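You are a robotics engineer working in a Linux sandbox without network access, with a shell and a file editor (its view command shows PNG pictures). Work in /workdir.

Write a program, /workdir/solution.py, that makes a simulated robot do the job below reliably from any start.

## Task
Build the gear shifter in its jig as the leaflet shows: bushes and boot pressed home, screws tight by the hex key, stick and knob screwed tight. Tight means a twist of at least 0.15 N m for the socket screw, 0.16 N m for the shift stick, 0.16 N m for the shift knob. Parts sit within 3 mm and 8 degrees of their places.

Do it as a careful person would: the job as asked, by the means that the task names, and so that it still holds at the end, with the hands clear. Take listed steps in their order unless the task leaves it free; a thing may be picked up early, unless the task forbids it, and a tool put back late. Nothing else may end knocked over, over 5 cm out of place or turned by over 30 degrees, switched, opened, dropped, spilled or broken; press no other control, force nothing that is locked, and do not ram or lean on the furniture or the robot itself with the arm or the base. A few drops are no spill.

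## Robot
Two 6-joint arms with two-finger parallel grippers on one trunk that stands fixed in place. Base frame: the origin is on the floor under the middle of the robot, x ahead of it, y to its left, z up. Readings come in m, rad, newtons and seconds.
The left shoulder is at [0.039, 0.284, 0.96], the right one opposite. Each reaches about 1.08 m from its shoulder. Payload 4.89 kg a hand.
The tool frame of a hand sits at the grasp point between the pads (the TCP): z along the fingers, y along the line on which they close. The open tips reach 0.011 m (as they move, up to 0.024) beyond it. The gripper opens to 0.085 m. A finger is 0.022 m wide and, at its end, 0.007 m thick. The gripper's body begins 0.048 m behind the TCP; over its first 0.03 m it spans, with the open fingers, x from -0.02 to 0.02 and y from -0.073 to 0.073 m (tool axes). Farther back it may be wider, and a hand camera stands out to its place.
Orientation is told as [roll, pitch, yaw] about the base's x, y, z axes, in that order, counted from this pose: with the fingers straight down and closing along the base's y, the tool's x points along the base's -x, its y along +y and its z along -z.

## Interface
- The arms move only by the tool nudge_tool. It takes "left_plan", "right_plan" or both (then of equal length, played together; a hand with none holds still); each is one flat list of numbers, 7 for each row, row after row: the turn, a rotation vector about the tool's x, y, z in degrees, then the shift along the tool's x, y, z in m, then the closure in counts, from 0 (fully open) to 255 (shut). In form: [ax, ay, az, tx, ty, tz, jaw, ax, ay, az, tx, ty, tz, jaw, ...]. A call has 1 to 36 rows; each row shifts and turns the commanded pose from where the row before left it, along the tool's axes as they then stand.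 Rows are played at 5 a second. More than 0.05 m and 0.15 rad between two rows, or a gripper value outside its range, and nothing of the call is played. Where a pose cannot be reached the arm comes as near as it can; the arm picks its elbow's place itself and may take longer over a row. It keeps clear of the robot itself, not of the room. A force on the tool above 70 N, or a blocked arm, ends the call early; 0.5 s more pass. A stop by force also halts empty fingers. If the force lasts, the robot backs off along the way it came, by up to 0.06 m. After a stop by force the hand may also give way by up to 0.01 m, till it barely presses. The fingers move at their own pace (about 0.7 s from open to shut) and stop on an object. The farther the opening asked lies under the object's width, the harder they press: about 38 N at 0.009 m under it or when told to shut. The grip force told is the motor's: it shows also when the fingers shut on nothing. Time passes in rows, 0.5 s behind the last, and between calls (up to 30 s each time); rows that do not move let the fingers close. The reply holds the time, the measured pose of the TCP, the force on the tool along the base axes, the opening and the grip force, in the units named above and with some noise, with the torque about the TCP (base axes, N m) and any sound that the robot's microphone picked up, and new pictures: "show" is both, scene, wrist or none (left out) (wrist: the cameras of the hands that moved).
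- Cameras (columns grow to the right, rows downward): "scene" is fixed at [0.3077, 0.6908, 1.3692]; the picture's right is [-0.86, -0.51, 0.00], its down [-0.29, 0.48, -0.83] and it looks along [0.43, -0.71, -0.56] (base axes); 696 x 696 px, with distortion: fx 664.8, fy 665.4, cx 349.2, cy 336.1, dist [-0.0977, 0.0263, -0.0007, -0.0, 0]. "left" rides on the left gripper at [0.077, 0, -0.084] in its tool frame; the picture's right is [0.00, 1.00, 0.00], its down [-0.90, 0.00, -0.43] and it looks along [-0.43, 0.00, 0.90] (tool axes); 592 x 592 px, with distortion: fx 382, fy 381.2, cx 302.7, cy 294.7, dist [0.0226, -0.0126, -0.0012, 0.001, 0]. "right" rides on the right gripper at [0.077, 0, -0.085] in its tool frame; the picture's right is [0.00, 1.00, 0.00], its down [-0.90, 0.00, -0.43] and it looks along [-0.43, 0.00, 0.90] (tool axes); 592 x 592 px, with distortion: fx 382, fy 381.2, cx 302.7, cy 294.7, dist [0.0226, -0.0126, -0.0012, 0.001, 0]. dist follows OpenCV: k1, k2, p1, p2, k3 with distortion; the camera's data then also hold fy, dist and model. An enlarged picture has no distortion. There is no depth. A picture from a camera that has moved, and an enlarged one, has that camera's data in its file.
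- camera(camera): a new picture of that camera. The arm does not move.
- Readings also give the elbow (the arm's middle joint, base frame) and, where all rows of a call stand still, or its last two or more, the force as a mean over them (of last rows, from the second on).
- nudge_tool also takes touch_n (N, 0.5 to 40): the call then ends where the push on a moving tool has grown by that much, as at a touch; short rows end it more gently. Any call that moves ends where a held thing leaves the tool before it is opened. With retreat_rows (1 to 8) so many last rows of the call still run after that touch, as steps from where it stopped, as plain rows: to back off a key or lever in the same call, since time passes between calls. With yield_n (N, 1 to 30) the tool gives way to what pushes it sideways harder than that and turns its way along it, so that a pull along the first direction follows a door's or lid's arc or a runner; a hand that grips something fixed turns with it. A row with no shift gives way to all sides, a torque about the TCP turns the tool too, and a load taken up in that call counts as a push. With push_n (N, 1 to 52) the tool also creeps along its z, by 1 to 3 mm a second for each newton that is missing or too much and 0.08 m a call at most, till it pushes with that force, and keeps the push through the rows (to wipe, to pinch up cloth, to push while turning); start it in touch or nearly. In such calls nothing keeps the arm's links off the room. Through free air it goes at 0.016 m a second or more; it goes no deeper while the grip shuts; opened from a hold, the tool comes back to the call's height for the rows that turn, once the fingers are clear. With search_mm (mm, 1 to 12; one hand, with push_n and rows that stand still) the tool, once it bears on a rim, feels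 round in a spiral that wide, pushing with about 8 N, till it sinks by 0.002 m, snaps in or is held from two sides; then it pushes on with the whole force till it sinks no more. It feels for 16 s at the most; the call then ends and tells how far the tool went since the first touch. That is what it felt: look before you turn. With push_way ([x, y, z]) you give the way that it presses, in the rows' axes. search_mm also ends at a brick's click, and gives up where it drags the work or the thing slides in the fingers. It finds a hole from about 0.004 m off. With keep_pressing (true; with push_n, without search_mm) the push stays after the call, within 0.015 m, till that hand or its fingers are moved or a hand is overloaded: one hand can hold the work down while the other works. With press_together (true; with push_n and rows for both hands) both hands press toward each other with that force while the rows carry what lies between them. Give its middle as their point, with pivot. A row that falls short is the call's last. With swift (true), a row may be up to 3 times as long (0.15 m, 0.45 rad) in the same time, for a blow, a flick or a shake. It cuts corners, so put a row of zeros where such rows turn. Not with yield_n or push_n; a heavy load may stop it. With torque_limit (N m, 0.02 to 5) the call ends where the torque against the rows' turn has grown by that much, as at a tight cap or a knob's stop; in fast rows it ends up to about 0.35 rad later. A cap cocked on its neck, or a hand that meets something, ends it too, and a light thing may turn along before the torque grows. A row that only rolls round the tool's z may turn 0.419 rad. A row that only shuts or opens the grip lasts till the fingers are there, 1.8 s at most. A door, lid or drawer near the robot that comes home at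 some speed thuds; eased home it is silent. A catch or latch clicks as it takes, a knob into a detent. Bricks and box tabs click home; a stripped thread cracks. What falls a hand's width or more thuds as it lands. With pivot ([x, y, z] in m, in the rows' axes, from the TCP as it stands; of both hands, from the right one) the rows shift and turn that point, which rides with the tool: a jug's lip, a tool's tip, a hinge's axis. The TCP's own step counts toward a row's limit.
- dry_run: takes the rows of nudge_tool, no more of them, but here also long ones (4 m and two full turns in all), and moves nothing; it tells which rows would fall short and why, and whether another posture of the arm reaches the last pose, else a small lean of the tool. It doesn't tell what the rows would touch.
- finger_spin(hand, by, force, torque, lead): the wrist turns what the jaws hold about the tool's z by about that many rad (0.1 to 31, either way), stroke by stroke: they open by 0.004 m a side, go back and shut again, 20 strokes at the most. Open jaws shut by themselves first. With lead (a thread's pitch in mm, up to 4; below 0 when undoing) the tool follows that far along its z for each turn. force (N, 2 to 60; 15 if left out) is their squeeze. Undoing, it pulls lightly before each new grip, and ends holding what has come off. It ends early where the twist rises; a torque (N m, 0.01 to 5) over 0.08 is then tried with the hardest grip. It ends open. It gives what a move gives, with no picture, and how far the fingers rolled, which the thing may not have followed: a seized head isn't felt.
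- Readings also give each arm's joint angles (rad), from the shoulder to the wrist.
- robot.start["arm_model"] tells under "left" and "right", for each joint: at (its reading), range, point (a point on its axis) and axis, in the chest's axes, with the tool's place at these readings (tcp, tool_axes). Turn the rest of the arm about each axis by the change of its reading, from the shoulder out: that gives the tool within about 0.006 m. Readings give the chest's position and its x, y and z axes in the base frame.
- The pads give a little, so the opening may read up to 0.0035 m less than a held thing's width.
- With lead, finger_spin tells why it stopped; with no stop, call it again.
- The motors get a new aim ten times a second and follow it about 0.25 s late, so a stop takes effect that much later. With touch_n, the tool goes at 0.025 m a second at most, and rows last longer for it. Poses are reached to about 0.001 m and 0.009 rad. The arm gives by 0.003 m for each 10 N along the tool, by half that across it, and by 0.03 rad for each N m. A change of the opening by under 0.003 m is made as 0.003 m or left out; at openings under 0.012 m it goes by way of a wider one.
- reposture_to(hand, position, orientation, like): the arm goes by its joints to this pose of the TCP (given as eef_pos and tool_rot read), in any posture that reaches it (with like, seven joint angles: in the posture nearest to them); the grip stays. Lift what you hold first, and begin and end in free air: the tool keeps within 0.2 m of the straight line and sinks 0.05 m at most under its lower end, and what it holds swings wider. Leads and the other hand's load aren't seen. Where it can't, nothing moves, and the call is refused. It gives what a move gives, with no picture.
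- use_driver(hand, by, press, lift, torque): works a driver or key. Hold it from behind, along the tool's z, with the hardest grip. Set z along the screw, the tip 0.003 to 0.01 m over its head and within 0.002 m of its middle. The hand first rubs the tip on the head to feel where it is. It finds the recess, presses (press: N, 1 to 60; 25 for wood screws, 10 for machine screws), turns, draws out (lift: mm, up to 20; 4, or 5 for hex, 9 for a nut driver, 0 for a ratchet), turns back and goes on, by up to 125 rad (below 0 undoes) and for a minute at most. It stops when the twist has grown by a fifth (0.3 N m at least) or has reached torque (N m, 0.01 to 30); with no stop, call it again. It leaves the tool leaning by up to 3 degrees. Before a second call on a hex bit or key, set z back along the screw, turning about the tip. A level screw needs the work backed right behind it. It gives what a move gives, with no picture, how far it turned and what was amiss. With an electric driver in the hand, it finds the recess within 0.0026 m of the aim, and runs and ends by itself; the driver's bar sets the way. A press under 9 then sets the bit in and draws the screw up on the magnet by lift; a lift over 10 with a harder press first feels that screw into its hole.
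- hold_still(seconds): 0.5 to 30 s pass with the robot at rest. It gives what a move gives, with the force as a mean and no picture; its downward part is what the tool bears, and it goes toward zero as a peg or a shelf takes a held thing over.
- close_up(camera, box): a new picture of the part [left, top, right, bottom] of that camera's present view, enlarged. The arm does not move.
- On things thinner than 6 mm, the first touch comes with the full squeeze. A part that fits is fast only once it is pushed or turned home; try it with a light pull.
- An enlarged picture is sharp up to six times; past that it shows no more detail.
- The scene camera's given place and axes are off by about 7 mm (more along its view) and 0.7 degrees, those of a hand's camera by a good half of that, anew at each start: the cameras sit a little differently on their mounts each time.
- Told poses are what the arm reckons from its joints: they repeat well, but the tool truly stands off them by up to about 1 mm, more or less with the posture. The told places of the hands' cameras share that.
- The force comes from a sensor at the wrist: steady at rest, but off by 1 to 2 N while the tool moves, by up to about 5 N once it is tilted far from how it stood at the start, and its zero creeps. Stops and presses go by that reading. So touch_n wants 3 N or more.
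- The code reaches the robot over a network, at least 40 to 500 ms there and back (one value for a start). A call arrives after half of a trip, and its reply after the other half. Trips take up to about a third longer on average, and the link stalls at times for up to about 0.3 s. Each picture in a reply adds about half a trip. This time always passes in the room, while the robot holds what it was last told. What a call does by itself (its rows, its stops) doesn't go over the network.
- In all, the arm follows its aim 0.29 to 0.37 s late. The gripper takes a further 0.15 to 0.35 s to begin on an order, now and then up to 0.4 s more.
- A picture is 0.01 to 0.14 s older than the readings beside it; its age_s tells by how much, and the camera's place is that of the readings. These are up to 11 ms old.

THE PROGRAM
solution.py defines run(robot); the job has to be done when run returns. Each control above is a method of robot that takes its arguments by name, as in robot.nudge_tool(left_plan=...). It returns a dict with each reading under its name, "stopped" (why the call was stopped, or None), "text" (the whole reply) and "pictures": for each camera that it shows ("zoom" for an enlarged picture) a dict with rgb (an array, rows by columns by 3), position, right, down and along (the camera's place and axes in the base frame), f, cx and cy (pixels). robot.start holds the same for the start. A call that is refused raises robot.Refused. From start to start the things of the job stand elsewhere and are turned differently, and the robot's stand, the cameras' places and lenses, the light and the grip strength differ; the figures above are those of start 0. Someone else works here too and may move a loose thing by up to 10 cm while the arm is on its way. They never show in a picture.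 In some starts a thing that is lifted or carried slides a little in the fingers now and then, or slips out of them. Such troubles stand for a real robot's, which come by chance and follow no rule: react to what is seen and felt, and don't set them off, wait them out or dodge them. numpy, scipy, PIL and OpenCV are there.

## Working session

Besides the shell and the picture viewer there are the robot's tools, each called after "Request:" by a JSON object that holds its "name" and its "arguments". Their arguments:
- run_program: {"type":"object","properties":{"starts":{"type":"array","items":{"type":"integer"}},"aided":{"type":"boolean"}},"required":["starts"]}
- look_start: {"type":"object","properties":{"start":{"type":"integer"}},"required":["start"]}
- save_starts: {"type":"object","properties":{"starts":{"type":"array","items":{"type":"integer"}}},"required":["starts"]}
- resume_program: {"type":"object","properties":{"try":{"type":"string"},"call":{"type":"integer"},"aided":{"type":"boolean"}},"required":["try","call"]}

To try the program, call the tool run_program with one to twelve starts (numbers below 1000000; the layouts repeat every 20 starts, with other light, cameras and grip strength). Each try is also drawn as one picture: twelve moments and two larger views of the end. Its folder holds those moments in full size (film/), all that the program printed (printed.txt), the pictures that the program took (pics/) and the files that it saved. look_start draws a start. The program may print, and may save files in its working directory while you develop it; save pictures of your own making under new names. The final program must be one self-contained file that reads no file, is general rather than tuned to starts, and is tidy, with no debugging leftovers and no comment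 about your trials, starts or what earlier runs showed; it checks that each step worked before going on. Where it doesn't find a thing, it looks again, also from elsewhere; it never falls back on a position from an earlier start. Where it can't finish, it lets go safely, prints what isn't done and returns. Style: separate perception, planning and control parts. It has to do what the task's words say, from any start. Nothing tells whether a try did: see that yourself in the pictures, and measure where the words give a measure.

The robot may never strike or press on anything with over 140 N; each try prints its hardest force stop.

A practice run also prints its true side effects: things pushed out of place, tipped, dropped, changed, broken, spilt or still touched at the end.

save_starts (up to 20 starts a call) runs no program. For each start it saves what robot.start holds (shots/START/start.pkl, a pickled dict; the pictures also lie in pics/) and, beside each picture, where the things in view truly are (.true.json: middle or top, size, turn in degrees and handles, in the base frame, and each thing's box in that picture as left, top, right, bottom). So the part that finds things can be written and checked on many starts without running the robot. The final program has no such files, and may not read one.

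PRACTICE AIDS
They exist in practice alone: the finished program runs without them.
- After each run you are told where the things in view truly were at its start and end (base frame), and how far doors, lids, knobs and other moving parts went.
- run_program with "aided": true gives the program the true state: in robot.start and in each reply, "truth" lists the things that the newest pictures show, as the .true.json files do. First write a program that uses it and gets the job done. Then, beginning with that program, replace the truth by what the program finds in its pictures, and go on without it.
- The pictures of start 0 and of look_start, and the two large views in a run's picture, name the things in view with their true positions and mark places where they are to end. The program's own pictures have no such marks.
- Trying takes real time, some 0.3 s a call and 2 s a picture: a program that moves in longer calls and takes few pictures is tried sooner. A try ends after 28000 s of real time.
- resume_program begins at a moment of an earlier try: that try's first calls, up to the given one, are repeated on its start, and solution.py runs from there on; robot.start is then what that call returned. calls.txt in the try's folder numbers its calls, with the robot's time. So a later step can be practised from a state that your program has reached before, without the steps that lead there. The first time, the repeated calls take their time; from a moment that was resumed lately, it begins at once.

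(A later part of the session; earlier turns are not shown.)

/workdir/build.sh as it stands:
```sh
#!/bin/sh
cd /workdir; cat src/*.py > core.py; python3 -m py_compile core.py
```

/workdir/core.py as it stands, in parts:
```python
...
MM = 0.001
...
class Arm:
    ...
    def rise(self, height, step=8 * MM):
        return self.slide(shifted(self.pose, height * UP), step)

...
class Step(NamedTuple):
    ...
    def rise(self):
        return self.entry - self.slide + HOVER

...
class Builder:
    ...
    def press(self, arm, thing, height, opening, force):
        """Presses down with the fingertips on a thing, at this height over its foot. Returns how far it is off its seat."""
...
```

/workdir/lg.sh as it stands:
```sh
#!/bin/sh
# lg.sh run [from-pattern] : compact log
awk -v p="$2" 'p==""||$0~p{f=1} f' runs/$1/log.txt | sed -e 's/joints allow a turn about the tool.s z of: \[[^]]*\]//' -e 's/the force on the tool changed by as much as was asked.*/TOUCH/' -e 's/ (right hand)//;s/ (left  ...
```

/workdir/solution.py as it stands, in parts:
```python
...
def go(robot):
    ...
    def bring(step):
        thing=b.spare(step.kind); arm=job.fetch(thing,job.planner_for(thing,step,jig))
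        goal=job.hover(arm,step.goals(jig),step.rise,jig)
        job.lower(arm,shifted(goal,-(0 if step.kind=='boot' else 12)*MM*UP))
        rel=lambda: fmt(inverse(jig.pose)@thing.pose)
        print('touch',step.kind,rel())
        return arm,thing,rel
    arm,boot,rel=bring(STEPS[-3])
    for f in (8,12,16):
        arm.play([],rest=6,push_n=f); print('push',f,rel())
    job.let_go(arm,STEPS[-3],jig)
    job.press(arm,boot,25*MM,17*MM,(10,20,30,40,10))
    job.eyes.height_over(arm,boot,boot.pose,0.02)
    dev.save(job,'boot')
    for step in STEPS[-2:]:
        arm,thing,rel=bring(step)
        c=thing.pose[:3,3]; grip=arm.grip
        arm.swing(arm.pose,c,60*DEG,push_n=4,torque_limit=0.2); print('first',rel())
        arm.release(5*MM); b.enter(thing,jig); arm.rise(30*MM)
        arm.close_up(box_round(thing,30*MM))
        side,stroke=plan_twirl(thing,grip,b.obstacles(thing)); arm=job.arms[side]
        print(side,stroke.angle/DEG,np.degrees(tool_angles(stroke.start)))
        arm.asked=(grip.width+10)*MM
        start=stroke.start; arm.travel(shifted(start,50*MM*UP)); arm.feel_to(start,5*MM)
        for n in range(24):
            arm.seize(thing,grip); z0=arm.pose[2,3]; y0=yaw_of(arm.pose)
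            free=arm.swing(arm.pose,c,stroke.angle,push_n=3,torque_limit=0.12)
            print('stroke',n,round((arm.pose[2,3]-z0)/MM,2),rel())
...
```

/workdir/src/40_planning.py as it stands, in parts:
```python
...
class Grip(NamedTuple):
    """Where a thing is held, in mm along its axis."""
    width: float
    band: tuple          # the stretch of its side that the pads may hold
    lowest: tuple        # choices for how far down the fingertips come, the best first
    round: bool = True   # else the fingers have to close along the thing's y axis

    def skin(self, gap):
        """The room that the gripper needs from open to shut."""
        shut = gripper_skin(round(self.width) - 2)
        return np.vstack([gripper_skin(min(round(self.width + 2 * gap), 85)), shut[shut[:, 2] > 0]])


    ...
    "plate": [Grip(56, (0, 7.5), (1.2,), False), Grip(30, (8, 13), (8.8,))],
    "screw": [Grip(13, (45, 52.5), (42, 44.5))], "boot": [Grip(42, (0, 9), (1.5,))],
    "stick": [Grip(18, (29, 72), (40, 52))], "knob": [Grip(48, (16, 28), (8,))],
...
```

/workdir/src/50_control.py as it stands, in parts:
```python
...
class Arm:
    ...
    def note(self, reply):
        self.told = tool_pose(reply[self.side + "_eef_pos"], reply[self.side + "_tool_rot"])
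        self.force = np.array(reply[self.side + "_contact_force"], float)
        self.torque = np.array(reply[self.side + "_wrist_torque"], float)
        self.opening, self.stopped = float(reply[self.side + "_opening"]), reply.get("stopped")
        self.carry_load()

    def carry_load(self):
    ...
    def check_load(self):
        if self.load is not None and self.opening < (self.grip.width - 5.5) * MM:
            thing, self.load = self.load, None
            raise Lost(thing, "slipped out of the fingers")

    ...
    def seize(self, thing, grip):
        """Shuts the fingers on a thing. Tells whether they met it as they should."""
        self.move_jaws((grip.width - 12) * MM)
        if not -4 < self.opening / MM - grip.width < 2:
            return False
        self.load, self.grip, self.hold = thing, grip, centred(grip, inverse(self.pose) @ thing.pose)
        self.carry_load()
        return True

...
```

```bash
cd /workdir && cat src/30_perception.py
```

```text
# ======================================================================================
# Perception
# ======================================================================================


SHAPE_ERROR = 0.12 * MM
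WORK_AREA = ((0.55, -0.54), (1.2, 0.6))

# A paint against the bench's grey: log(red / green), log(blue / green), log(green); then how far each may be off.
PAINTS = {
    "white": ((0, 0, 0.42), (0.15, 0.15, 0.2)), "black": ((0, 0, -1.5), (0.25, 0.25, 0.45)),
    "metal": ((0, 0, 0), (0.15, 0.15, 0.7)), "red": ((1.1, -0.08, -1), (0.35, 0.3, 0.6)),
    "blue": ((-0.65, 0.75, -0.5), (0.35, 0.2, 0.5)), "steel blue": ((-0.5, 0.33, -0.55), (0.22, 0.16, 0.5)),
    "yellow": ((0.07, -1.6, 0.3), (0.15, 0.5, 0.4)), "brass": ((0.14, -0.8, -0.05), (0.13, 0.25, 0.5)),
    "wood": ((0.43, -0.68, -0.25), (0.14, 0.25, 0.5)), "orange": ((0.72, -1.3, -0.1), (0.2, 0.5, 0.5)),
}


class View:
    """A picture without distortion, and the pose of its camera."""

    def __init__(self, picture, correction=np.eye(4), hand=None, opening=FULL_OPENING):
        left, _, right = np.linalg.svd(np.column_stack([picture[key] for key in ("right", "down", "along")]))
        self.told = make_pose(picture["position"], left @ right)
        self.correction, self.hand, self.opening = correction, hand, opening
        self.f, self.centre = float(picture["f"]), np.array([picture["cx"], picture["cy"]], float)
        self.rgb = np.ascontiguousarray(picture["rgb"], np.uint8)
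        if picture.get("dist") is not None:
            lens = np.array([[self.f, 0, self.centre[0]], [0, self.f, self.centre[1]], [0, 0, 1]])
            real = lens.copy()
            real[1, 1] = picture.get("fy", self.f)
            maps = cv2.initUndistortRectifyMap(real, np.array(picture["dist"], float), None, lens,
                                               self.rgb.shape[1::-1], cv2.CV_32FC1)
            self.rgb = cv2.remap(self.rgb, *maps, cv2.INTER_CUBIC, borderMode=cv2.BORDER_REPLICATE)
        self.size = np.array(self.rgb.shape[1::-1])
        self.fields = {}

    @property
    def camera(self):
        return self.told @ self.correction

    @property
    def tool(self):
        return self.told @ inverse(CAMERA_MOUNT)

    def project(self, points, camera=None):
        local = apply(inverse(self.camera if camera is None else camera), points)
        return self.centre + self.f * local[..., :2] / np.maximum(local[..., 2:], 1e-3)

    def rays(self, pixels):
        flat = (np.asarray(pixels, float) - self.centre) / self.f
        return np.concatenate([flat, np.ones_like(flat[..., :1])], -1) @ self.camera[:3, :3].T

    def on_plane(self, pixels, z):
        rays, eye = self.rays(pixels), self.camera[:3, 3]
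        return eye + rays * (z - eye[2]) / np.minimum(rays[..., 2:], -1e-3)

    def pixel_size(self, point):
        return apply(inverse(self.camera), point)[..., 2] / self.f

    def shows(self, pixels, border=3):
        return ((pixels >= border) & (pixels < self.size - border)).all(-1)

    def tones(self):
        """The picture with its dark parts opened up, scaled so that its grain is about 1."""
        tones = cv2.GaussianBlur(np.sqrt(self.rgb.astype(np.float32) + 8), (0, 0), 0.8)
        grain = np.median(np.linalg.norm(tones[::3, 1::3] - tones[::3, :-1:3], axis=2))
        return tones / np.float32(np.clip(grain, 0.03, 0.2))

    def edge_field(self, shrink):
        """Where there are edges and which way they run, as complex numbers of doubled angle."""
        if shrink not in self.fields:
            tones = cv2.resize(self.tones, None, fx=1 / shrink, fy=1 / shrink, interpolation=cv2.INTER_AREA)
            slope = (cv2.Sobel(tones, -1, 1, 0) + 1j * cv2.Sobel(tones, -1, 0, 1)) / 8
            field = (slope * slope).sum(2)
            field /= np.abs(field) + 9 * shrink
            self.fields[shrink] = (cv2.GaussianBlur(field.real, (0, 0), 0.7)
                                   + 1j * cv2.GaussianBlur(field.imag, (0, 0), 0.7)).astype(np.complex64)
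        return self.fields[shrink]

    def cover(self, pose, solids, mask=None):
        """A mask of the pixels that these solids cover."""
        mask = np.zeros(self.rgb.shape[:2], np.uint8) if mask is None else mask
        for solid in solids:
            pixels = np.clip(self.project(apply(pose, solid.corners)), -4000, 4000)
            cv2.fillConvexPoly(mask, cv2.convexHull(pixels.round().astype(np.int32)), 1)
        return mask

    def fingers(self):
        return gripper_solids(round(self.opening / MM)) if self.hand else []

    def on_bench(self):
        """A mask of the pixels that show the work area and not the fingers."""
        spots = self.on_plane(np.stack(np.meshgrid(*map(np.arange, self.size)), -1), BENCH_HEIGHT)[..., :2]
        fingers = widened(self.cover(self.tool, self.fingers()), 9)
        return ((spots > WORK_AREA[0]) & (spots < WORK_AREA[1])).all(2) & (fingers == 0)

    def hues(self):
        """The picture in the terms of PAINTS. The bench is the commonest of its nearly grey tones."""
        tones = np.log(cv2.GaussianBlur(self.rgb.astype(np.float32), (0, 0), 0.7) + 4)
        hues = np.dstack([tones[..., 0] - tones[..., 1], tones[..., 2] - tones[..., 1], tones[..., 1]])
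        greys = hues[self.on_bench & (np.abs(hues[..., :2]) < (0.3, 0.45)).all(2) & (self.rgb[..., 1] > 70)]
        return hues - np.median(greys if len(greys) else hues.reshape(-1, 3), axis=0)

    def painted(self, paint):
        """For each pixel, how much it looks like this paint, from 0 to 1."""
        if paint not in self.fields:
            hue, leeway = np.float32(PAINTS[paint])
            self.fields[paint] = np.exp(-0.25 * (np.square(np.square((self.hues - hue) / leeway))).sum(2))
        return self.fields[paint]


def widened(mask, pixels):
    return cv2.dilate(mask, cv2.getStructuringElement(cv2.MORPH_ELLIPSE, (2 * pixels + 1,) * 2))


def visible_edges(view, things, others=()):
    """The points and directions of the edges of these things that the view should show."""
    eye, points, tangents, probes = view.camera[:3, 3], [], [], []
    for thing in things:
        rows = thing.shape.outline(apply(inverse(thing.pose), eye))
        points.append(apply(thing.pose, rows[:, :3]))
        tangents.append(rows[:, 3:6] @ thing.pose[:3, :3].T)
        probes.append(points[-1] + rows[:, 6:] * thing.pose[:3, 2])
    points, tangents, probes = np.vstack(points), np.vstack(tangents), np.vstack(probes)
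    seen = np.flatnonzero(view.shows(view.project(points)))
    screens = [(thing.pose, thing.shape.solids, -0.3 * MM) for thing in things]
    screens += [(thing.pose, thing.shape.solids, -0.3 * MM) for thing in others if thing not in things]
    for pose, solids, growth in screens + [(view.tool, view.fingers(), 1.0 * MM)]:
        local, local_eye = apply(inverse(pose), probes[seen]), apply(inverse(pose), eye)
        hidden = np.zeros(len(seen), bool)
        for solid in solids:
            hidden |= solid.hides(local, local_eye, growth)
        seen = seen[~hidden]
    return points[seen], tangents[seen]


def edge_normals(view, points, tangents):
    pixels = view.project(points)
    return pixels, unit(view.project(points + 0.1 * MM * tangents) - pixels)[:, ::-1] * (-1, 1)


def match_outline(view, thing, reach, others=(), grain=0.0):
    """Slides a thing's outline over the picture. Returns the best score and its shift in pixels."""
    points, tangents = visible_edges(view, thing.family(), others)
    if len(points) < 20:
        return 0.0, np.zeros(2)
    every = len(points) // 300 + 1
    pixels, normals = edge_normals(view, points[::every], tangents[::every])
    size = view.pixel_size(thing.middle)
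    shrink = int(np.clip(max(grain, reach / 30) / size, 1, 6))
    field, span = view.edge_field(shrink), int(np.clip(reach / size / shrink, 1, 60))
    field = np.pad(field, span + 1)
    total = np.zeros((2 * span + 1, 2 * span + 1), np.complex64)
    weights = ((normals[:, 0] - 1j * normals[:, 1]) ** 2).astype(np.complex64)
    for (u, v), weight in zip(((pixels + 0.5) / shrink + 0.5).round().astype(int), weights):
        total += weight * field[v:v + 2 * span + 1, u:u + 2 * span + 1]
    v, u = np.unravel_index(total.real.argmax(), total.shape)
    return total.real[v, u] / (len(pixels) + 15), (np.array([u, v]) - span) * shrink


def search(view, thing, poses, reach, others=(), grain=0.0, level=True):
    """Tries a thing near each of the poses and leaves it at the best. Returns the score.

    With level it slides on its own height, else across the line of sight.
    """
    best_score, best_pose = -1.0, thing.pose
    for pose in poses:
        thing.pose = pose
        score, shift = match_outline(view, thing, reach, others, grain)
        if score > best_score:
            middle = thing.middle
            if level:
                way = view.on_plane(view.project(middle) + shift, middle[2]) - middle
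            else:
                way = view.camera[:3, :2] @ shift * view.pixel_size(middle)
            best_score, best_pose = score, shifted(pose, way)
    thing.pose = best_pose
    return best_score


def edges_beside(view, pixels, normals, spread):
    """The picture's edges across each model point: their offsets in pixels, and their strengths from 0 to 1."""
    steps = np.linspace(-3.5 * spread, 3.5 * spread, int(14 * max(spread, 2)) + 1)

    def tones(offset):
        where = (pixels[:, None] + normals[:, None] * (steps[:, None] + offset)).astype(np.float32)
        return cv2.remap(view.tones, where[..., 0], where[..., 1], cv2.INTER_CUBIC, borderMode=cv2.BORDER_REPLICATE)

    slope = np.linalg.norm(tones(0.5) - tones(-0.5), axis=2)
    before, here, after = slope[:, :-2], slope[:, 1:-1], slope[:, 2:]
    strengths = np.where((here >= before) & (here > after), np.tanh(here / 5) ** 2, 0)
    offsets = steps[1:-1] + (steps[1] - steps[0]) * (after - before) / np.maximum(4 * here - 2 * (after + before), 1e-6)
    best = np.argsort(-strengths, axis=1)[:, :8]
    return np.take_along_axis(offsets, best, 1), np.take_along_axis(strengths, best, 1)


def refine(views, thing, slack, others=(), axes=np.eye(3), spreads=(4, 2.5, 1.5, 1), expected=None):
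    """Draws a thing onto the edges in the views. Returns the share of its edges that were found.

    slack tells how far it may be from the expected pose: three shifts in mm and three turns in
    degrees, along the given axes. spreads tell how far, in pixels, each round looks for edges.
    """
    origin = thing.pose if expected is None else expected
    pivot = apply(origin, thing.shape.middle)
    scale = np.repeat([MM, DEG], 3) * slack

    def placed(x):
        return shifted(turned_about(origin, pivot, axes @ (x * scale)[3:]), axes @ (x * scale)[:3])

    x = np.append(axes.T @ (thing.middle - pivot), axes.T @ turn_vector(thing.pose[:3, :3] @ origin[:3, :3].T)) / scale
    support = 0.0
    for spread in spreads:
        findings, nudges = [], [placed(x + 0.01 * step) @ inverse(thing.pose) for step in np.eye(6)]
        for view in views:
            points, tangents = visible_edges(view, thing.family(), others)
            if len(points) >= 8:
                pixels, normals = edge_normals(view, points, tangents)
                slopes = [((view.project(apply(nudge, points)) - pixels) * normals).sum(1) / 0.01 for nudge in nudges]
                doubt = np.maximum(SHAPE_ERROR / view.pixel_size(points), 0.7) ** 2 * max(1.0, len(points) / 80)
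                findings.append((*edges_beside(view, pixels, normals, spread), np.transpose(slopes), doubt))
        if not findings:
            return 0.0
        offsets, strengths, slopes, doubt = map(np.concatenate, zip(*findings))
        change = np.zeros(6)
        for _ in range(12):
            pulls = strengths * np.exp(-0.5 * ((offsets - (slopes @ change)[:, None]) / spread) ** 2)
            shares = pulls / (pulls.sum(1, keepdims=True) + 0.25) / doubt[:, None]
            change = np.linalg.solve(slopes.T @ (slopes * shares.sum(1, keepdims=True)) + np.eye(6),
                                     slopes.T @ (shares * offsets).sum(1) - x)
        x += change
        thing.pose, support = placed(x), pulls.max(1).sum() / (len(pulls) + 10)
    return support


def spun(thing, pose, angles, axis=UP):
    """The pose turned about the thing's middle by each of the angles."""
    return [turned_about(pose, apply(pose, thing.shape.middle), axis * angle) for angle in angles]


def home_in(view, thing, reach, yaw_reach, others=()):
    """Searches a thing that rests somewhere near its pose, from coarse to fine. Returns the score."""
    pixel = view.pixel_size(thing.middle)
    radius = np.linalg.norm(apply(thing.pose, thing.shape.corners)[:, :2] - thing.middle[:2], axis=1).max()
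    finest = max(pixel, 0.3 * MM)
    grain = max(finest, min(max(reach / 20, radius * yaw_reach / 30), 5 * pixel))
    turns = thing.shape.period or 20 * DEG < tilt_of(thing.pose) < 160 * DEG
    while True:
        step = 2 * grain / radius
        count = int(np.ceil(yaw_reach / step)) if turns else 0
        score = search(view, thing, spun(thing, thing.pose, np.arange(-count, count + 1) * step), reach, others, grain)
        if grain <= finest:
            return score
        grain, reach, yaw_reach = max(grain / 2.5, finest), 3 * grain, min(step * 0.75, yaw_reach)


def calibrated(views, jig, others):
    """The correction of a camera's pose under which all its views of the jig agree. Leaves the jig there."""
    level = upright((*jig.pose[:2, 3], BENCH_HEIGHT + JIG_HEIGHT), yaw_of(jig.pose))
    seen = []
    for view in views:
        jig.pose = level
        home_in(view, jig, 20 * MM, 4 * DEG, others)
        support = refine([view], jig, (5, 5, 5, 1, 1, 1), others, spreads=(10, 6, 4, 2.5, 1.5, 1))
        if support > 0.3:
            seen.append((view, inverse(view.camera) @ jig.pose))
    if len(seen) < 3:
        raise Trouble("the jig can't be made out")
    marks = box_corners((-40, 40), (-30, 30), (-20, 0)) * MM

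    def poses(x):
        return make_pose(x[:3] * MM, turn(x[3:6] * DEG)), level @ make_pose(x[6:9] * MM, turn(x[9:] * DEG))

    def misses(x):
        correction, pose = poses(x)
        gaps = [apply(view.told @ correction @ local, marks) - apply(pose, marks) for view, local in seen]
        return np.append(np.ravel(gaps) / (0.5 * MM), x / (3, 3, 5, 0.6, 0.6, 0.6, 50, 50, 0.8, 0.1, 0.1, 10))

    correction, jig.pose = poses(least_squares(misses, np.zeros(12), loss="soft_l1").x)
    return correction


def fit_in_hand(view, thing, tool, others):
    """Finds how a thing sits in the fingers, where it may have slid or swung. Returns the share of its edges found."""
    expected, axes = thing.pose, tool[:3, :3]
    slack, spreads = (0.4, 0.25, 0.4, 0.5, 1.0, 0.5), (3, 2, 1.5, 1)
    support = refine([view], thing, slack, others, axes, spreads)
    if support < 0.65:
        as_gripped = thing.pose
        step = 1.5 * MM / max(np.linalg.norm(apply(expected, thing.shape.corners) - tool[:3, 3], axis=1).max(), 0.03)
        poses = [shifted(turned_about(expected, tool[:3, 3], axes[:, 1] * swing), -slide * UP)
                 for swing in np.arange(-6, 7) * step for slide in np.arange(0, 12, 1.5) * MM]
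        search(view, thing, poses, 0.8 * MM, others, 0.3 * MM, level=False)
        moved = refine([view], thing, slack, others, axes, spreads)
        if moved > support + 0.08:
            return moved
        thing.pose = as_gripped
    return support


def fit_key_tip(view, key, tool, others):
    """Finds where the tip of the held key is; its handle lets it swing in the fingers. Returns the share found."""
    expected, axes = key.pose, tool[:3, :3]
    poses = [turned_about(expected, tool[:3, 3], axes[:, 1] * swing) for swing in np.arange(-3, 3.1, 0.5) * DEG]
    search(view, key, poses, 2.5 * MM, others, level=False)
    return refine([view], key, (0.5, 0.3, 0.3, 1, 2, 0.5), others, axes, (6, 4, 2.5, 1.5, 1), expected)


def fit_tang(views, lever, others):
    """Turns the lever about its own axis until its tang agrees with the views."""
    tang = Thing("tang", lever.pose)

    def score(pose):
        lever.pose = tang.pose = pose
        return sum(match_outline(view, tang, 0.5 * MM, [lever, *others])[0] for view in views)

    lever.pose = max([lever.pose @ upright((0, 0, 0), angle) for angle in np.arange(0, 180, 4) * DEG], key=score)
    refine(views, lever, (0.3, 0.3, 0.3, 0.5, 0.5, 3), others, lever.pose[:3, :3], (2, 1.5, 1))


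def fit_height(view, thing, seat, highest, others):
    """How far above its seat the view shows a thing, and how well it matches there."""
    heights, scores = np.arange(0, highest, 1 * MM), []
    for height in heights:
        thing.pose = shifted(seat, height * UP)
        scores.append(match_outline(view, thing, 0.8 * MM, others)[0] + 0.06 * (height == 0))
    thing.pose = shifted(seat, heights[np.argmax(scores)] * UP)
    return heights[np.argmax(scores)], max(scores)


def overlaps(thing, others):
    """Whether a thing would fill room that another one takes."""
    middles = apply(thing.pose, [solid.middle for solid in thing.shape.solids])
    return any(other.shape.holds(apply(inverse(other.pose), middles), -1 * MM) for other in others)


def new_thing(kind, pose):
    return stocked_holder(pose) if kind == "holder" else Thing(kind, pose)


def unexplained(view, known):
    """A mask of the pixels of the work area that show none of the known things."""
    covered = np.zeros(view.rgb.shape[:2], np.uint8)
    for thing in known:
        view.cover(thing.pose, thing.shape.solids, covered)
    return view.on_bench & (widened(covered, 5) == 0)


def seeds(view, shape, free):
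    """Free pixels where the shape's paint gathers in a blob of about its size, with their strengths."""
    signal = view.painted(shape.paint) * free
    if shape.paint == "metal":
        signal *= np.abs(view.edge_field(1))
    width = np.sort(np.ptp(shape.corners, axis=0))[1:].prod() ** 0.5 / view.pixel_size(view.on_plane(view.centre, BENCH_HEIGHT))
    shrink = max(1, int(width / 12))
    sigma = max(width / shrink / 3, 3)
    signal = cv2.resize(signal, None, fx=1 / shrink, fy=1 / shrink, interpolation=cv2.INTER_AREA)
    signal = cv2.GaussianBlur(signal, (0, 0), sigma, borderType=cv2.BORDER_CONSTANT)
    uu, uv, vv = (cv2.Sobel(signal, -1, *order) / 4 for order in ((2, 0), (1, 1), (0, 2)))
    bulge = sigma ** 2 * (-(uu + vv) / 2 - np.hypot((uu - vv) / 2, uv))
    rows, columns = np.nonzero((bulge > 0.01) & (bulge == widened(bulge, int(2 * sigma))))
    return [(bulge[v, u], (np.array([u, v]) + 0.5) * shrink) for v, u in zip(rows, columns)]


def likeness(views, masks, thing, known):
    """How well the views that have a thing in a free place agree with it, in outline and in paint."""
    scores, weights = [0.0], [0.25]
    for view, free in zip(views, masks):
        covered = view.cover(thing.pose, thing.shape.solids) > 0
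        shown = covered & free
        if shown.any() and view.shows(view.project(thing.middle), 10):
            paint = min(1.0, view.painted(thing.shape.paint)[shown].mean() / 0.3)
            scores.append(paint * match_outline(view, thing, 12 * MM, known)[0])
            weights.append((shown.sum() / covered.sum()) ** 2)
    return np.average(scores, weights=weights)


def detect(views, kind, known, rests=(np.eye(4),), tries=5):
    """The likeliest places of a thing of this kind that rests in one of these ways, as (score, thing)."""
    shape, found, tried = SHAPES[kind], [], np.zeros((0, 3))
    floor, size = BENCH_HEIGHT - shape.corners[:, 2].min(), np.ptp(shape.corners, axis=0).max()
    masks = [unexplained(view, known) for view in views]
    spots = [(strength, view, pixel) for view, free in zip(views, masks) for strength, pixel in seeds(view, shape, free)]
    for _, view, pixel in sorted(spots, key=lambda spot: -spot[0]):
        place = view.on_plane(pixel, floor + shape.middle[2])
        if np.count_nonzero(np.linalg.norm(tried - place, axis=1) < 0.4 * size + 10 * MM) > 1:
            continue
        tried = np.vstack([tried, place])
        for rest in rests:
            lying = 20 * DEG < tilt_of(rest) < 160 * DEG
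            rest = shifted(rest, floor * UP)
            middle = apply(rest, shape.middle)
            thing = new_thing(kind, shifted(rest, view.on_plane(pixel, middle[2]) - middle))
            home_in(view, thing, 0.4 * size + 8 * MM, np.pi if lying else shape.period / 2, known)
            if not overlaps(thing, known):
                found.append((likeness(views, masks, thing, known), thing))
        if len(tried) >= 2 * tries or any(score > 0.62 for score, _ in found):
            break
    return sorted(found, key=lambda find: -find[0])


def detect_leaflet(views):
    """The leaflet, from the near border of the largest stretch of white paper; None if there is none."""
    borders = []
    for view in views:
        paper = ((view.hues[..., 2] > 0.14) & (np.abs(view.hues[..., :2]) < 0.2).all(2) & view.on_bench).astype(np.uint8)
        paper = cv2.morphologyEx(paper, cv2.MORPH_CLOSE, np.ones((5, 5), np.uint8))
        sharp = np.abs(view.edge_field(2)) > 0.4
        for contour in cv2.findContours(paper, cv2.RETR_EXTERNAL, cv2.CHAIN_APPROX_NONE)[0]:
            pixels = contour[:, 0]
            spots = view.on_plane(pixels, BENCH_HEIGHT)
            if cv2.contourArea(contour) > 2500 and spots[:, 0].max() > WORK_AREA[1][0] - 0.02:
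                nearer = view.project(spots - (8 * MM, 0, 0)).round().astype(int).clip(0, view.size - 1)
                faces_us = view.on_bench[nearer[:, 1], nearer[:, 0]] & (paper[nearer[:, 1], nearer[:, 0]] == 0)
                halves = np.minimum(pixels // 2, view.size // 2 - 1)
                borders.append(spots[faces_us & sharp[halves[:, 1], halves[:, 0]]])
    if not borders:
        return None
    spots, best = np.vstack(borders), (0, None, None)
    for yaw in np.arange(-40, 40, 0.5) * DEG:
        local = apply(inverse(upright((0, 0, 0), yaw)), spots)
        counts, bounds = np.histogram(local[:, 0], np.arange(0.3, 1.4, 4 * MM))
        counts = np.convolve(counts, (1, 1, 1), "same")
        if counts.max() > best[0]:
            best = counts.max(), yaw, local[np.abs(local[:, 0] - bounds[counts.argmax()] - 2 * MM) < 7 * MM]
    if best[0] < 100:
        return None
    _, yaw, foot = best
    middle = np.median(foot[:, 0]), np.percentile(foot[:, 1], (0.5, 99.5)).mean(), BENCH_HEIGHT
    return Thing("leaflet", upright(apply(upright((0, 0, 0), yaw), middle), yaw))
```

```bash
cd /workdir && python - <<'E'
import re
p='src/40_planning.py'; s=open(p).read()
s=s.replace("""    round: bool = True   # else the fingers have to close along the thing's y axis
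""","""    round: bool = True   # else the fingers have to close along the thing's y axis
    give: float = 4.5    # how far under the width the opening may read
""")
s=s.replace('"boot": [Grip(42, (0, 9), (1.5,))]','"boot": [Grip(42, (0, 9), (1.5,), give=10.7)]')
open(p,'w').write(s)
p='src/50_control.py'; s=open(p).read()
s=s.replace("self.opening < (self.grip.width - 5.5) * MM","self.opening < (self.grip.width - self.grip.give) * MM")
s=s.replace("if not -4 < self.opening / MM - grip.width < 2:","if not -grip.give < self.opening / MM - grip.width < 2:")
s=s.replace("""reply.get("stopped")
""","""reply.get("stopped")
        self.snapped = "heard: snap" in reply.get("text", "")
""")
open(p,'w').write(s)
E
./build.sh; grep -h -o "heard[^|]*" runs/*/log.txt | sort | uniq -c
```

```text
      6 heard: snap
      2 heard: thud 
```

Request:
{"name": "resume_program", "arguments": {"try": "014_start7", "call": 262, "aided": true}}

```text
start 7: the program ran to its end; ended at 747 s after 19 calls; force stops 0; side effects: none; picture: runs/016_start7/film.png
truly, at the start (base frame, m): dowel pin middle [0.819, -0.112, 0.767], turned -105.0 degrees; dowel pin middle [0.81, -0.146, 0.767], turned -105.0 degrees; white pivot cup middle [0.772, 0.35, 0.748], turned -65.0 degrees; blue pivot cap middle [0.844, 0.4, 0.747], turned 58.0 degrees; ball lever middle [0.823, -0.405, 0.79], turned 11.0 degrees; brass thrust ring middle [0.729, -0.243, 0.785], turned -105.0 degrees; red collar middle [0.725, 0.229, 0.756], turned 75.0 degrees; retainer plate middle [0.904, 0.279, 0.747], turned 28.0 degrees; yellow mount bush middle [0.766, -0.108, 0.773], turned -105.0 degrees; yellow mount bush middle [0.753, -0.157, 0.773], turned -105.0 degrees; socket screw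 middle [0.793, -0.193, 0.77], turned -105.0 degrees; socket screw middle [0.784, -0.227, 0.77], turned -105.0 degrees; socket screw middle [0.774, -0.261, 0.77], turned -105.0 degrees; socket screw middle [0.765, -0.295, 0.77], turned -105.0 degrees; dust boot middle [0.927, 0.173, 0.752], turned -94.0 degrees; shift stick middle [0.856, -0.19, 0.816], turned -105.0 degrees
truly, at the end (base frame, m): dowel pin middle [0.83, 0.092, 0.795], turned -87.0 degrees; ball lever middle [0.831, 0.06, 0.811], turned 90.0 degrees; red collar middle [0.83, 0.06, 0.798], turned -90.0 degrees; retainer plate middle [0.83, 0.06, 0.821], turned -90.0 degrees; yellow mount bush middle [0.831, -0.006, 0.76], turned -49.0 degrees; yellow mount bush middle [0.831, 0.126, 0.76], turned -161.0 degrees; socket screw middle [0.848, 0.028, 0.808], turned -78.0 degrees; socket screw middle [0.814, 0.092, 0.808], turned -160.0 degrees; socket screw middle [0.814, 0.028, 0.808], turned -4.0 degrees; socket screw middle [0.848, 0.092, 0.808], turned -69.0 degrees; dust boot middle [0.83, 0.06, 0.835], turned -150.0 degrees; shift stick middle [0.856, -0.19, 0.816], turned -105.0 degrees; shift knob middle [0.838, -0.247, 0.795], turned -105.0 degrees; shifter base middle [0.831, 0.06, 0.765], turned -90.0 degrees; shifter parts rack middle [0.798, -0.205, 0.763], turned -105.0 degrees; shifter leaflet middle [1.137, 0.025, 0.873], turned -81.0 degrees
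```

```bash
cd /workdir && W=250 ./lg.sh 016_start7 | tail -40
```

```text
 #266 t711.2 L 4r j95 -> [925. 173. 794.1] [0.2 -5.8 -10.2] F[0.6 -0.3 0. ] T[0.03 0.11 0. ] o53.2 g0 
 #267 t713.6 L 7r j95 {'touch_n': 8} -> [925.1 173.2 764.1] [-0.3 -5.8 -10.1] F[0.6 -0.2 -0.1] T[0.02 0.1 0.01] o53.2 g0 
 #268 t716.5 L 2r j165 -> [925.1 173.3 764.4] [-0.3 -5.8 -10.1] F[0.7 -0.2 -0.1] T[0. 0.12 0.01] o32.4 g10 
 #269 t718.4 L 4r j165 -> [925. 173.4 783.7] [-0.3 -5.8 -10.1] F[0.5 -0.5 -1.5] T[0.06 0.08 0. ] o32.4 g9 
 #270 t723.4 L 19r j165 -> [831.3 60.6 893.4] [-0.5 -5.7 -69.3] F[0.7 0.1 -0.2] T[-0.03 0.11 0.01] o32.4 g10 
 #271 close_up left
 fit boot 0.30 (830.7 58.8 868.7 | -0.3 0.8 -59.3) moved [-0.17 -0.39 -0.12]
 fit boot 0.27 (831.7 55.7 867.9 | -1.7 -8.2 -59.1) moved [-0.08 -0.2 0.23]
 fit jig 0.66 (829.2 60.3 782.3 | -0.0 -0.0 90.0) moved [-2.37 1.53 0.35]
 #272 t726.2 L 2r j165 -> [830.4 62.7 891.7] [-0.2 -6.4 -70. ] F[0. 0.2 -0.6] T[-0.02 0. 0. ] o32.4 g10 
 #273 t730.8 L 18r j165 {'touch_n': 8} -> [829.1 62.1 846.2] [-0.2 -6.4 -70. ] F[-0.4 0.3 5.3] T[0.02 0.08 0. ] o41.5 g32 
touch boot (-0.2 0.4 39.2 | -0.1 -0.1 -149.8)
 #274 t733.1 L 6r j165 {'push_n': 8, way} -> [829.5 61.9 846.1] [-0.1 -6.4 -70. ] F[-0.4 0.3 7.2] T[0.01 0.11 0.01] o41.5 g31 
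push 8 (-0.4 0.0 39.1 | -0.0 -0.1 -149.8)
 #275 t735.3 L 6r j165 {'push_n': 12, way} -> [829.4 61.9 845.9] [-0.1 -6.5 -70. ] F[-1.8 0.9 12.3] T[-0.01 0.11 0.01] o41.5 g32 
push 12 (-0.4 0.1 38.9 | -0.1 -0.1 -149.8)
 #276 t737.5 L 6r j165 {'push_n': 16, way} -> [829.4 61.9 845.8] [0.1 -6.7 -70. ] F[-1.5 0.8 16.8] T[0.01 0.09 0. ] o41.5 g32 
push 16 (-0.4 -0.0 38.8 | 0.1 -0.4 -149.8)
 #277 t739.7 L 2r j109 -> [829.6 62. 845.5] [0.1 -6.6 -70. ] F[0.6 0.2 -0.3] T[-0.04 0.1 0.01] o48.8 g0 
 #278 t741.7 L 5r j109 -> [829.4 62.4 866.5] [0.1 -6.6 -70. ] F[0.6 0.3 -1. ] T[-0.05 0.1 -0.01] o48.8 g0 
 #279 close_up left
seen height boot 0.0
 #280 t745.4 L 2r j204 -> [829.6 62.2 870.8] [-0.1 -6.6 -70. ] F[0.2 0.1 5.7] T[0.01 0.18 -0.02] o19.2 g9 
 #281 t746.9 L 14r j204 -> [829.2 61.7 905.8] [0. -6.6 -70. ] F[0.6 0.3 -1. ] T[-0.09 0.1 -0.01] o13.9 g0 stopped in row 3: the held thing left the tool; the commanded pose is now the measured one
Traceback (most recent call last):
 File "solution.py", line 7, in run
 try: go(robot)
 ~~^^^^^^^
 File "solution.py", line 22, in go
 job.press(arm,boot,25*MM,17*MM,(10,20,30,40,10))
 ~~~~~~~~~^^^^^^^^^^^^^^^^^^^^^^^^^^^^^^^^^^^^^^^
 File "/workdir/core.py", line 1858, in press
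 arm.travel(shifted(pose, 12 * MM * UP), rest=0)
 ~~~~~~~~~~^^^^^^^^^^^^^^^^^^^^^^^^^^^^^^^^^^^^^
 File "/workdir/core.py", line 1425, in travel
 self.go_over(pose, rest)
 ~~~~~~~~~~~~^^^^^^^^^^^^
 File "/workdir/core.py", line 1420, in go_over
 raise Trouble(f"the {self.side} arm was stopped on its way")
core.Trouble: the left arm was stopped on its way
```

```bash
cd /workdir && python - <<'E'
p='solution.py'; s=open(p).read()
s=s.replace("for f in (8,12,16):","for f in (16,20,25,30,35,8):")
s=s.replace("    job.press(arm,boot","    arm.rise(30*MM)\n    job.press(arm,boot")
open(p,'w').write(s)
E
```

```text
(no output)
```

Request:
{"name": "resume_program", "arguments": {"try": "014_start7", "call": 262, "aided": true}}

```text
start 7: the program ran to its end; ended at 1253 s after 174 calls; force stops 0; side effects: none; picture: runs/017_start7/film.png
truly, at the start (base frame, m): dowel pin middle [0.819, -0.112, 0.767], turned -105.0 degrees; dowel pin middle [0.81, -0.146, 0.767], turned -105.0 degrees; white pivot cup middle [0.772, 0.35, 0.748], turned -65.0 degrees; blue pivot cap middle [0.844, 0.4, 0.747], turned 58.0 degrees; ball lever middle [0.823, -0.405, 0.79], turned 11.0 degrees; brass thrust ring middle [0.729, -0.243, 0.785], turned -105.0 degrees; red collar middle [0.725, 0.229, 0.756], turned 75.0 degrees; retainer plate middle [0.904, 0.279, 0.747], turned 28.0 degrees; yellow mount bush middle [0.766, -0.108, 0.773], turned -105.0 degrees; yellow mount bush middle [0.753, -0.157, 0.773], turned -105.0 degrees; socket screw middle [0.793, -0.193, 0.77], turned -105.0 degrees; socket screw middle [0.784, -0.227, 0.77], turned -105.0 degrees; socket screw middle [0.774, -0.261, 0.77], turned -105.0 degrees; socket screw middle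 [0.765, -0.295, 0.77], turned -105.0 degrees; dust boot middle [0.927, 0.173, 0.752], turned -94.0 degrees; shift stick middle [0.856, -0.19, 0.816], turned -105.0 degrees
truly, at the end (base frame, m): dowel pin middle [0.83, 0.092, 0.795], turned -81.0 degrees; red collar middle [0.83, 0.06, 0.798], turned -90.0 degrees; retainer plate middle [0.83, 0.06, 0.821], turned -91.0 degrees; yellow mount bush middle [0.829, -0.006, 0.76], turned -50.0 degrees; yellow mount bush middle [0.831, 0.126, 0.76], turned -162.0 degrees; socket screw middle [0.847, 0.028, 0.808], turned -79.0 degrees; socket screw middle [0.813, 0.093, 0.808], turned -161.0 degrees; socket screw middle [0.813, 0.029, 0.808], turned -4.0 degrees; socket screw middle [0.847, 0.092, 0.808], turned -70.0 degrees; dust boot middle [0.83, 0.06, 0.834], turned -163.0 degrees; shift stick middle [0.83, 0.062, 0.892], turned -84.0 degrees; shift knob middle [0.83, 0.062, 0.943], turned 0.0 degrees; shifter base middle [0.83, 0.06, 0.765], turned -91.0 degrees; shifter leaflet middle [1.137, 0.025, 0.873], turned -81.0 degrees; shifter parts rack middle [0.798, -0.205, 0.763], turned -105.0 degrees; orange hex key middle [0.825, -0.304, 0.815], turned -105.0 degrees
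```

```bash
cd /workdir && W=210 ./lg.sh 017_start7 "touch boot" | cut -c1-210 | awk 'NR<=75'
```

```text
touch boot (-0.1 -0.1 39.0 | -0.1 0.0 -159.9)
 #274 t733.1 L 6r j165 {'push_n': 16, way} -> [829.7 62.4 846. ] [0.2 -6. -80. ] F[-0.5 0.3 15. ] T[0.01 0.06 0. ] o41.5 g31 
push 16 (-0.2 -0.3 38.8 | 0.3 -0.2 -159.9)
 #275 t735.3 L 6r j165 {'push_n': 20, way} -> [829.5 62.2 844.9] [0.1 -6. -80.1] F[-2.7 1.2 19.3] T[-0.02 0.1 -0.01] o41.5 g32 heard: snap
push 20 (-0.4 -0.0 37.7 | 0.2 -0.2 -160.0)
 #276 t737.5 L 6r j165 {'push_n': 25, way} -> [829.5 62.2 844.8] [0.1 -6. -80.1] F[-5.5 -0.4 24.8] T[0.02 0.19 -0.01] o41.5 g32 
push 25 (-0.4 -0.0 37.6 | 0.2 -0.2 -160.0)
 #277 t739.8 L 6r j165 {'push_n': 30, way} -> [829.6 62.2 844.8] [0. -6. -80.1] F[-5.9 -0.2 28.6] T[0.04 0.3 -0.02] o41.5 g32 
push 30 (-0.4 -0.1 37.6 | 0.1 -0.2 -160.0)
 #278 t742.1 L 6r j165 {'push_n': 35, way} -> [829.6 62.2 844.8] [0.1 -6.1 -80.1] F[-4.2 -0.5 35.2] T[0.03 0.4 -0.01] o41.5 g32 
push 35 (-0.4 -0.1 37.6 | 0.2 -0.3 -160.0)
 #279 t744.3 L 6r j165 {'push_n': 8, way} -> [829.6 62.2 844.8] [0. -5.9 -80.1] F[-1.2 0.4 7.4] T[-0.01 0.01 -0.01] o41.5 g32 
push 8 (-0.4 -0.1 37.6 | 0.1 -0.1 -160.0)
 #280 t746.4 L 2r j109 -> [829.6 62.2 844.8] [-0.1 -5.8 -80. ] F[0.3 0. -0.1] T[-0.01 0.04 0.03] o48.8 g0 
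 #281 t748.4 L 5r j109 -> [829.1 62.2 870.5] [0. -5.8 -80. ] F[0.7 0.2 -0.8] T[-0.03 0.1 -0.01] o48.8 g0 
 #282 close_up left
seen height boot 0.0
 #283 t751.4 L 5r j109 -> [829.1 62.3 900.4] [0. -5.8 -80. ] F[0.5 0.5 -0.8] T[-0.09 0.07 -0.02] o48.8 g0 
 #284 t753.5 L 2r j204 -> [829.1 62.3 900.2] [0. -5.8 -80. ] F[0.2 0.3 -0.7] T[-0.05 0.02 -0.02] o16.8 g0 
 #285 t757.5 L 14r j204 -> [830.1 60.7 882.9] [0. 0.1 -15. ] F[0.8 0.4 -0.1] T[-0.07 0.14 -0.01] o16.8 g0 
 #286 t760.5 L 10r j204 {'touch_n': 8} -> [830.1 60.7 870.6] [0. 0. -15.1] F[-1.8 0.7 7.1] T[-0.04 0.07 -0.01] o16.8 g0 
press touch 0.09308532103347034
 #287 t763.2 L 8r j204 {'push_n': 10, way} -> [830.2 60.7 870.6] [0. -0.1 -15.1] F[-1.6 1. 9.3] T[-0.05 0.17 0. ] o16.8 g0 
press 10 0.09308532103347034
 #288 t765.8 L 8r j204 {'push_n': 20, way} -> [830.2 60.5 870.4] [0. -0.2 -15.1] F[-4.1 1.8 19.1] T[-0.04 0.21 0. ] o17.3 g1 
press 20 -0.10691467896661866
 #289 t768.4 L 8r j204 {'push_n': 30, way} -> [830.3 60.4 870.3] [-0.1 -0.4 -15.1] F[-6.6 1.1 29.8] T[-0.03 0.22 0. ] o17.5 g3 
press 30 -0.20691467896660765
 #290 t771.1 L 8r j204 {'push_n': 40, way} -> [830.4 60.5 870.1] [-0.1 -0.5 -15.1] F[-8.3 1.5 40.3] T[-0.01 0.31 0. ] o18.4 g4 
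press 40 -0.4069146789665856
 #291 t773.7 L 8r j204 {'push_n': 10, way} -> [830.6 60.5 870.5] [0. -0.3 -15.1] F[0.9 0.5 10.2] T[-0.09 0.11 -0.01] o16.8 g0 
press 10 -0.00691467896651865
 #292 t775.2 L 5r j204 -> [830.3 60.7 887.4] [-0.1 0.2 -15.1] F[0.7 -0.2 -0.7] T[0. 0.12 -0.03] o16.8 g0 stopped in row 4: the held thing left the tool; the commanded pose is now the measured one
 #293 close_up left
== saved boot at call 293 t 775 cpu 3
 plan stick right 0.4 w18 gap6.0 [-0. -12. 5.]
 #294 t781.7 L 22r j204 -> [420.2 459.5 1080.1] [0.1 0. -0.2] F[0.8 -0.5 -0.2] T[0.06 0.15 -0.02] o16.8 g0 
 #295 t787.2 R 22r j0 -> [853.8 -189.5 898.8] [0.1 -11.8 4.8] F[-0.2 0.3 -0.8] T[-0.05 -0.05 -0.02] o85.2 g0 
 #296 close_up right
 fit holder 0.67 (778.9 -245.3 773.3 | -0.1 -0.1 -105.3) moved [-0.44 0.15 0.35]
 fit stick 0.64 (856.5 -191.1 773.0 | 0.3 0.1 -105.2) moved [0.07 -0. 0.03]
 plan stick right 0.4 w18 gap6.0 [-0. -12. 5.]
 #297 t790.1 R 4r j165 -> [855.1 -189.5 886.6] [0. -12.3 4.8] F[-0.2 0.1 -0.7] T[0.01 -0.04 -0.01] o29.5 g0 
 #298 t793.4 R 11r j165 {'touch_n': 8} -> [854.9 -189.3 838.4] [0. -12.3 4.8] F[-0.3 -0.2 -1. ] T[0.05 -0.08 -0.01] o29.5 g0 
 #299 t795.2 R 2r j237 -> [854.8 -189.3 838.4] [-0.1 -12.3 4.8] F[-0.2 -0.7 -0.9] T[0.05 -0.02 0. ] o18.0 g32 
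 #300 t797.5 R 6r j237 -> [854.6 -189.2 874.1] [0. -12.3 4.8] F[0.1 -0.2 -2. ] T[0.03 -0.04 -0.03] o18.0 g32 
 #301 t802.2 R 18r j237 -> [827.7 61. 936.2] [0.4 -11.9 29.9] F[0.6 0.3 -1.2] T[-0.03 0.06 -0.02] o18.0 g32 
 #302 close_up right
 fit stick 0.62 (828.6 60.5 870.7 | -0.1 -0.1 -80.0) moved [-0.03 0.01 0.22]
 fit stick 0.62 (828.6 60.6 870.7 | -0.2 -0.1 -80.0) moved [-0.14 -0.04 0.07]
 fit jig 0.63 (830.6 58.7 781.5 | 0.0 0.1 90.0) moved [1.13 -1.54 -0.84]
 #303 t805.1 R 2r j237 -> [829.7 60. 933.8] [0.4 -11.9 29.9] F[-0.1 0.3 -1. ] T[-0.02 -0.03 -0.01] o18.0 g32 
 #304 t807.8 R 9r j237 {'touch_n': 8} -> [829.9 59.7 920.3] [0.3 -12.1 29.9] F[0.7 0.2 1.1] T[-0.05 -0.14 -0.03] o18.0 g32 stopped in row 9: TOUCH
touch stick (0.4 -0.4 73.3 | 0.1 -0.0 -170.0)
 #305 t810.5 R 8r j237 {'push_n': 4, 'torque_limit': 0.2, way} -> [829. 60.9 920.2] [0.2 -12.1 -29.9] F[-0.3 0.3 3.4] T[-0.11 -0.01 0.02] o18.0 g31 
first (0.4 0.5 73.2 | 0.0 -0.1 130.2)
 #306 t812.7 R 2r j171 -> [828.9 60.8 920.2] [0.2 -12.2 -29.9] F[0.1 0.5 -0.1] T[-0.09 0.02 -0.01] o27.6 g0 
 #307 t814.8 R 5r j171 -> [828.7 60.9 947.9] [0.3 -12.2 -29.9] F[-0.6 -0.1 -1. ] T[0. -0.1 0. ] o27.6 g0 
 #308 close_up right
left 180.0 [0.08 -0.13 70.13]
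 #309 t822.1 R 23r j171 -> [420.5 -459.2 1079.9] [0.2 -0.1 -0.1] F[-0.2 0.9 -0.8] T[-0.1 -0.01 0.01] o27.6 g0 
 #310 t827.6 L 22r j171 -> [828.8 57.6 967.1] [0.2 -0.4 69.7] F[0.4 -0.1 0.5] T[-0.01 0.07 0. ] o27.6 g0 
 #311 t830.9 L 11r j171 {'touch_n': 8} -> [830. 59.3 918.6] [0.3 -0.4 70.2] F[1. 0. 0.2] T[0. 0.16 0. ] o27.6 g0 
 #312 t833.0 L 2r j237 -> [830. 59.2 918.8] [0.3 -0.4 70.2] F[1. -0.4 0.2] T[0.04 0.16 0. ] o17.5 g32 
 #313 t838.8 L 24r j237 {'push_n': 3, 'torque_limit': 0.12, way} -> [831.8 60.5 917.8] [-0.1 -0.5 -109.9] F[0. 1. 3.3] T[0.05 0.3 0.02] o17.5 g32 
stroke 0 -1.0 (1.3 -1.1 72.2 | 0.1 0.0 -49.9)
 #314 t840.4 L 2r j173 -> [831.5 61. 916.8] [0. -0.5 -109.9] F[0.7 -0.3 -0.1] T[0.05 0.14 -0.01] o27.6 g0 
 #315 t846.5 L 25r j173 -> [831. 59.9 917. ] [0.2 -0.2 70.1] F[0.2 -0.1 -0.3] T[-0.01 0.05 0. ] o27.6 g0 
 #316 t848.3 L 2r j237 -> [831. 59.9 917. ] [0.2 -0.2 70. ] F[0.5 0. 0. ] T[-0.02 0.1 0. ] o17.5 g32 
 #317 t854.2 L 24r j237 {'push_n': 3, 'torque_limit': 0.12, way} -> [830.8 59.1 916. ] [-0.2 0.1 -110.4] F[0.4 0.3 2.4] T[-0.03 0.13 0.03] o17.5 g32 
stroke 1 -1.0 (0.0 -0.1 71.2 | -0.3 0.3 129.6)
 #318 t856.0 L 2r j173 -> [830.6 59. 914.7] [-0.2 0.1 -109.9] F[0.7 0.1 -0.1] T[-0.06 0.12 0. ] o27.6 g0 
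 #319 t862.0 L 25r j173 -> [830.3 60.1 914.7] [0.1 -0.1 70. ] F[0.7 -0.4 -0.1] T[0.04 0.11 0.01] o27.6 g0 
 #320 t863.9 L 2r j237 -> [830.3 60.1 915. ] [0.1 -0.1 69.9] F[0.8 -0.2 0.1] T[0.01 0.11 0.01] o17.5 g32 
 #321 t869.7 L 24r j237 {'push_n': 3, 'torque_limit': 0.12, way} -> [830.7 58.9 914.2] [0. 0.2 -110.3] F[0.5 0.3 4.9] T[-0.03 0.25 0.02] o17.5 g32 
```

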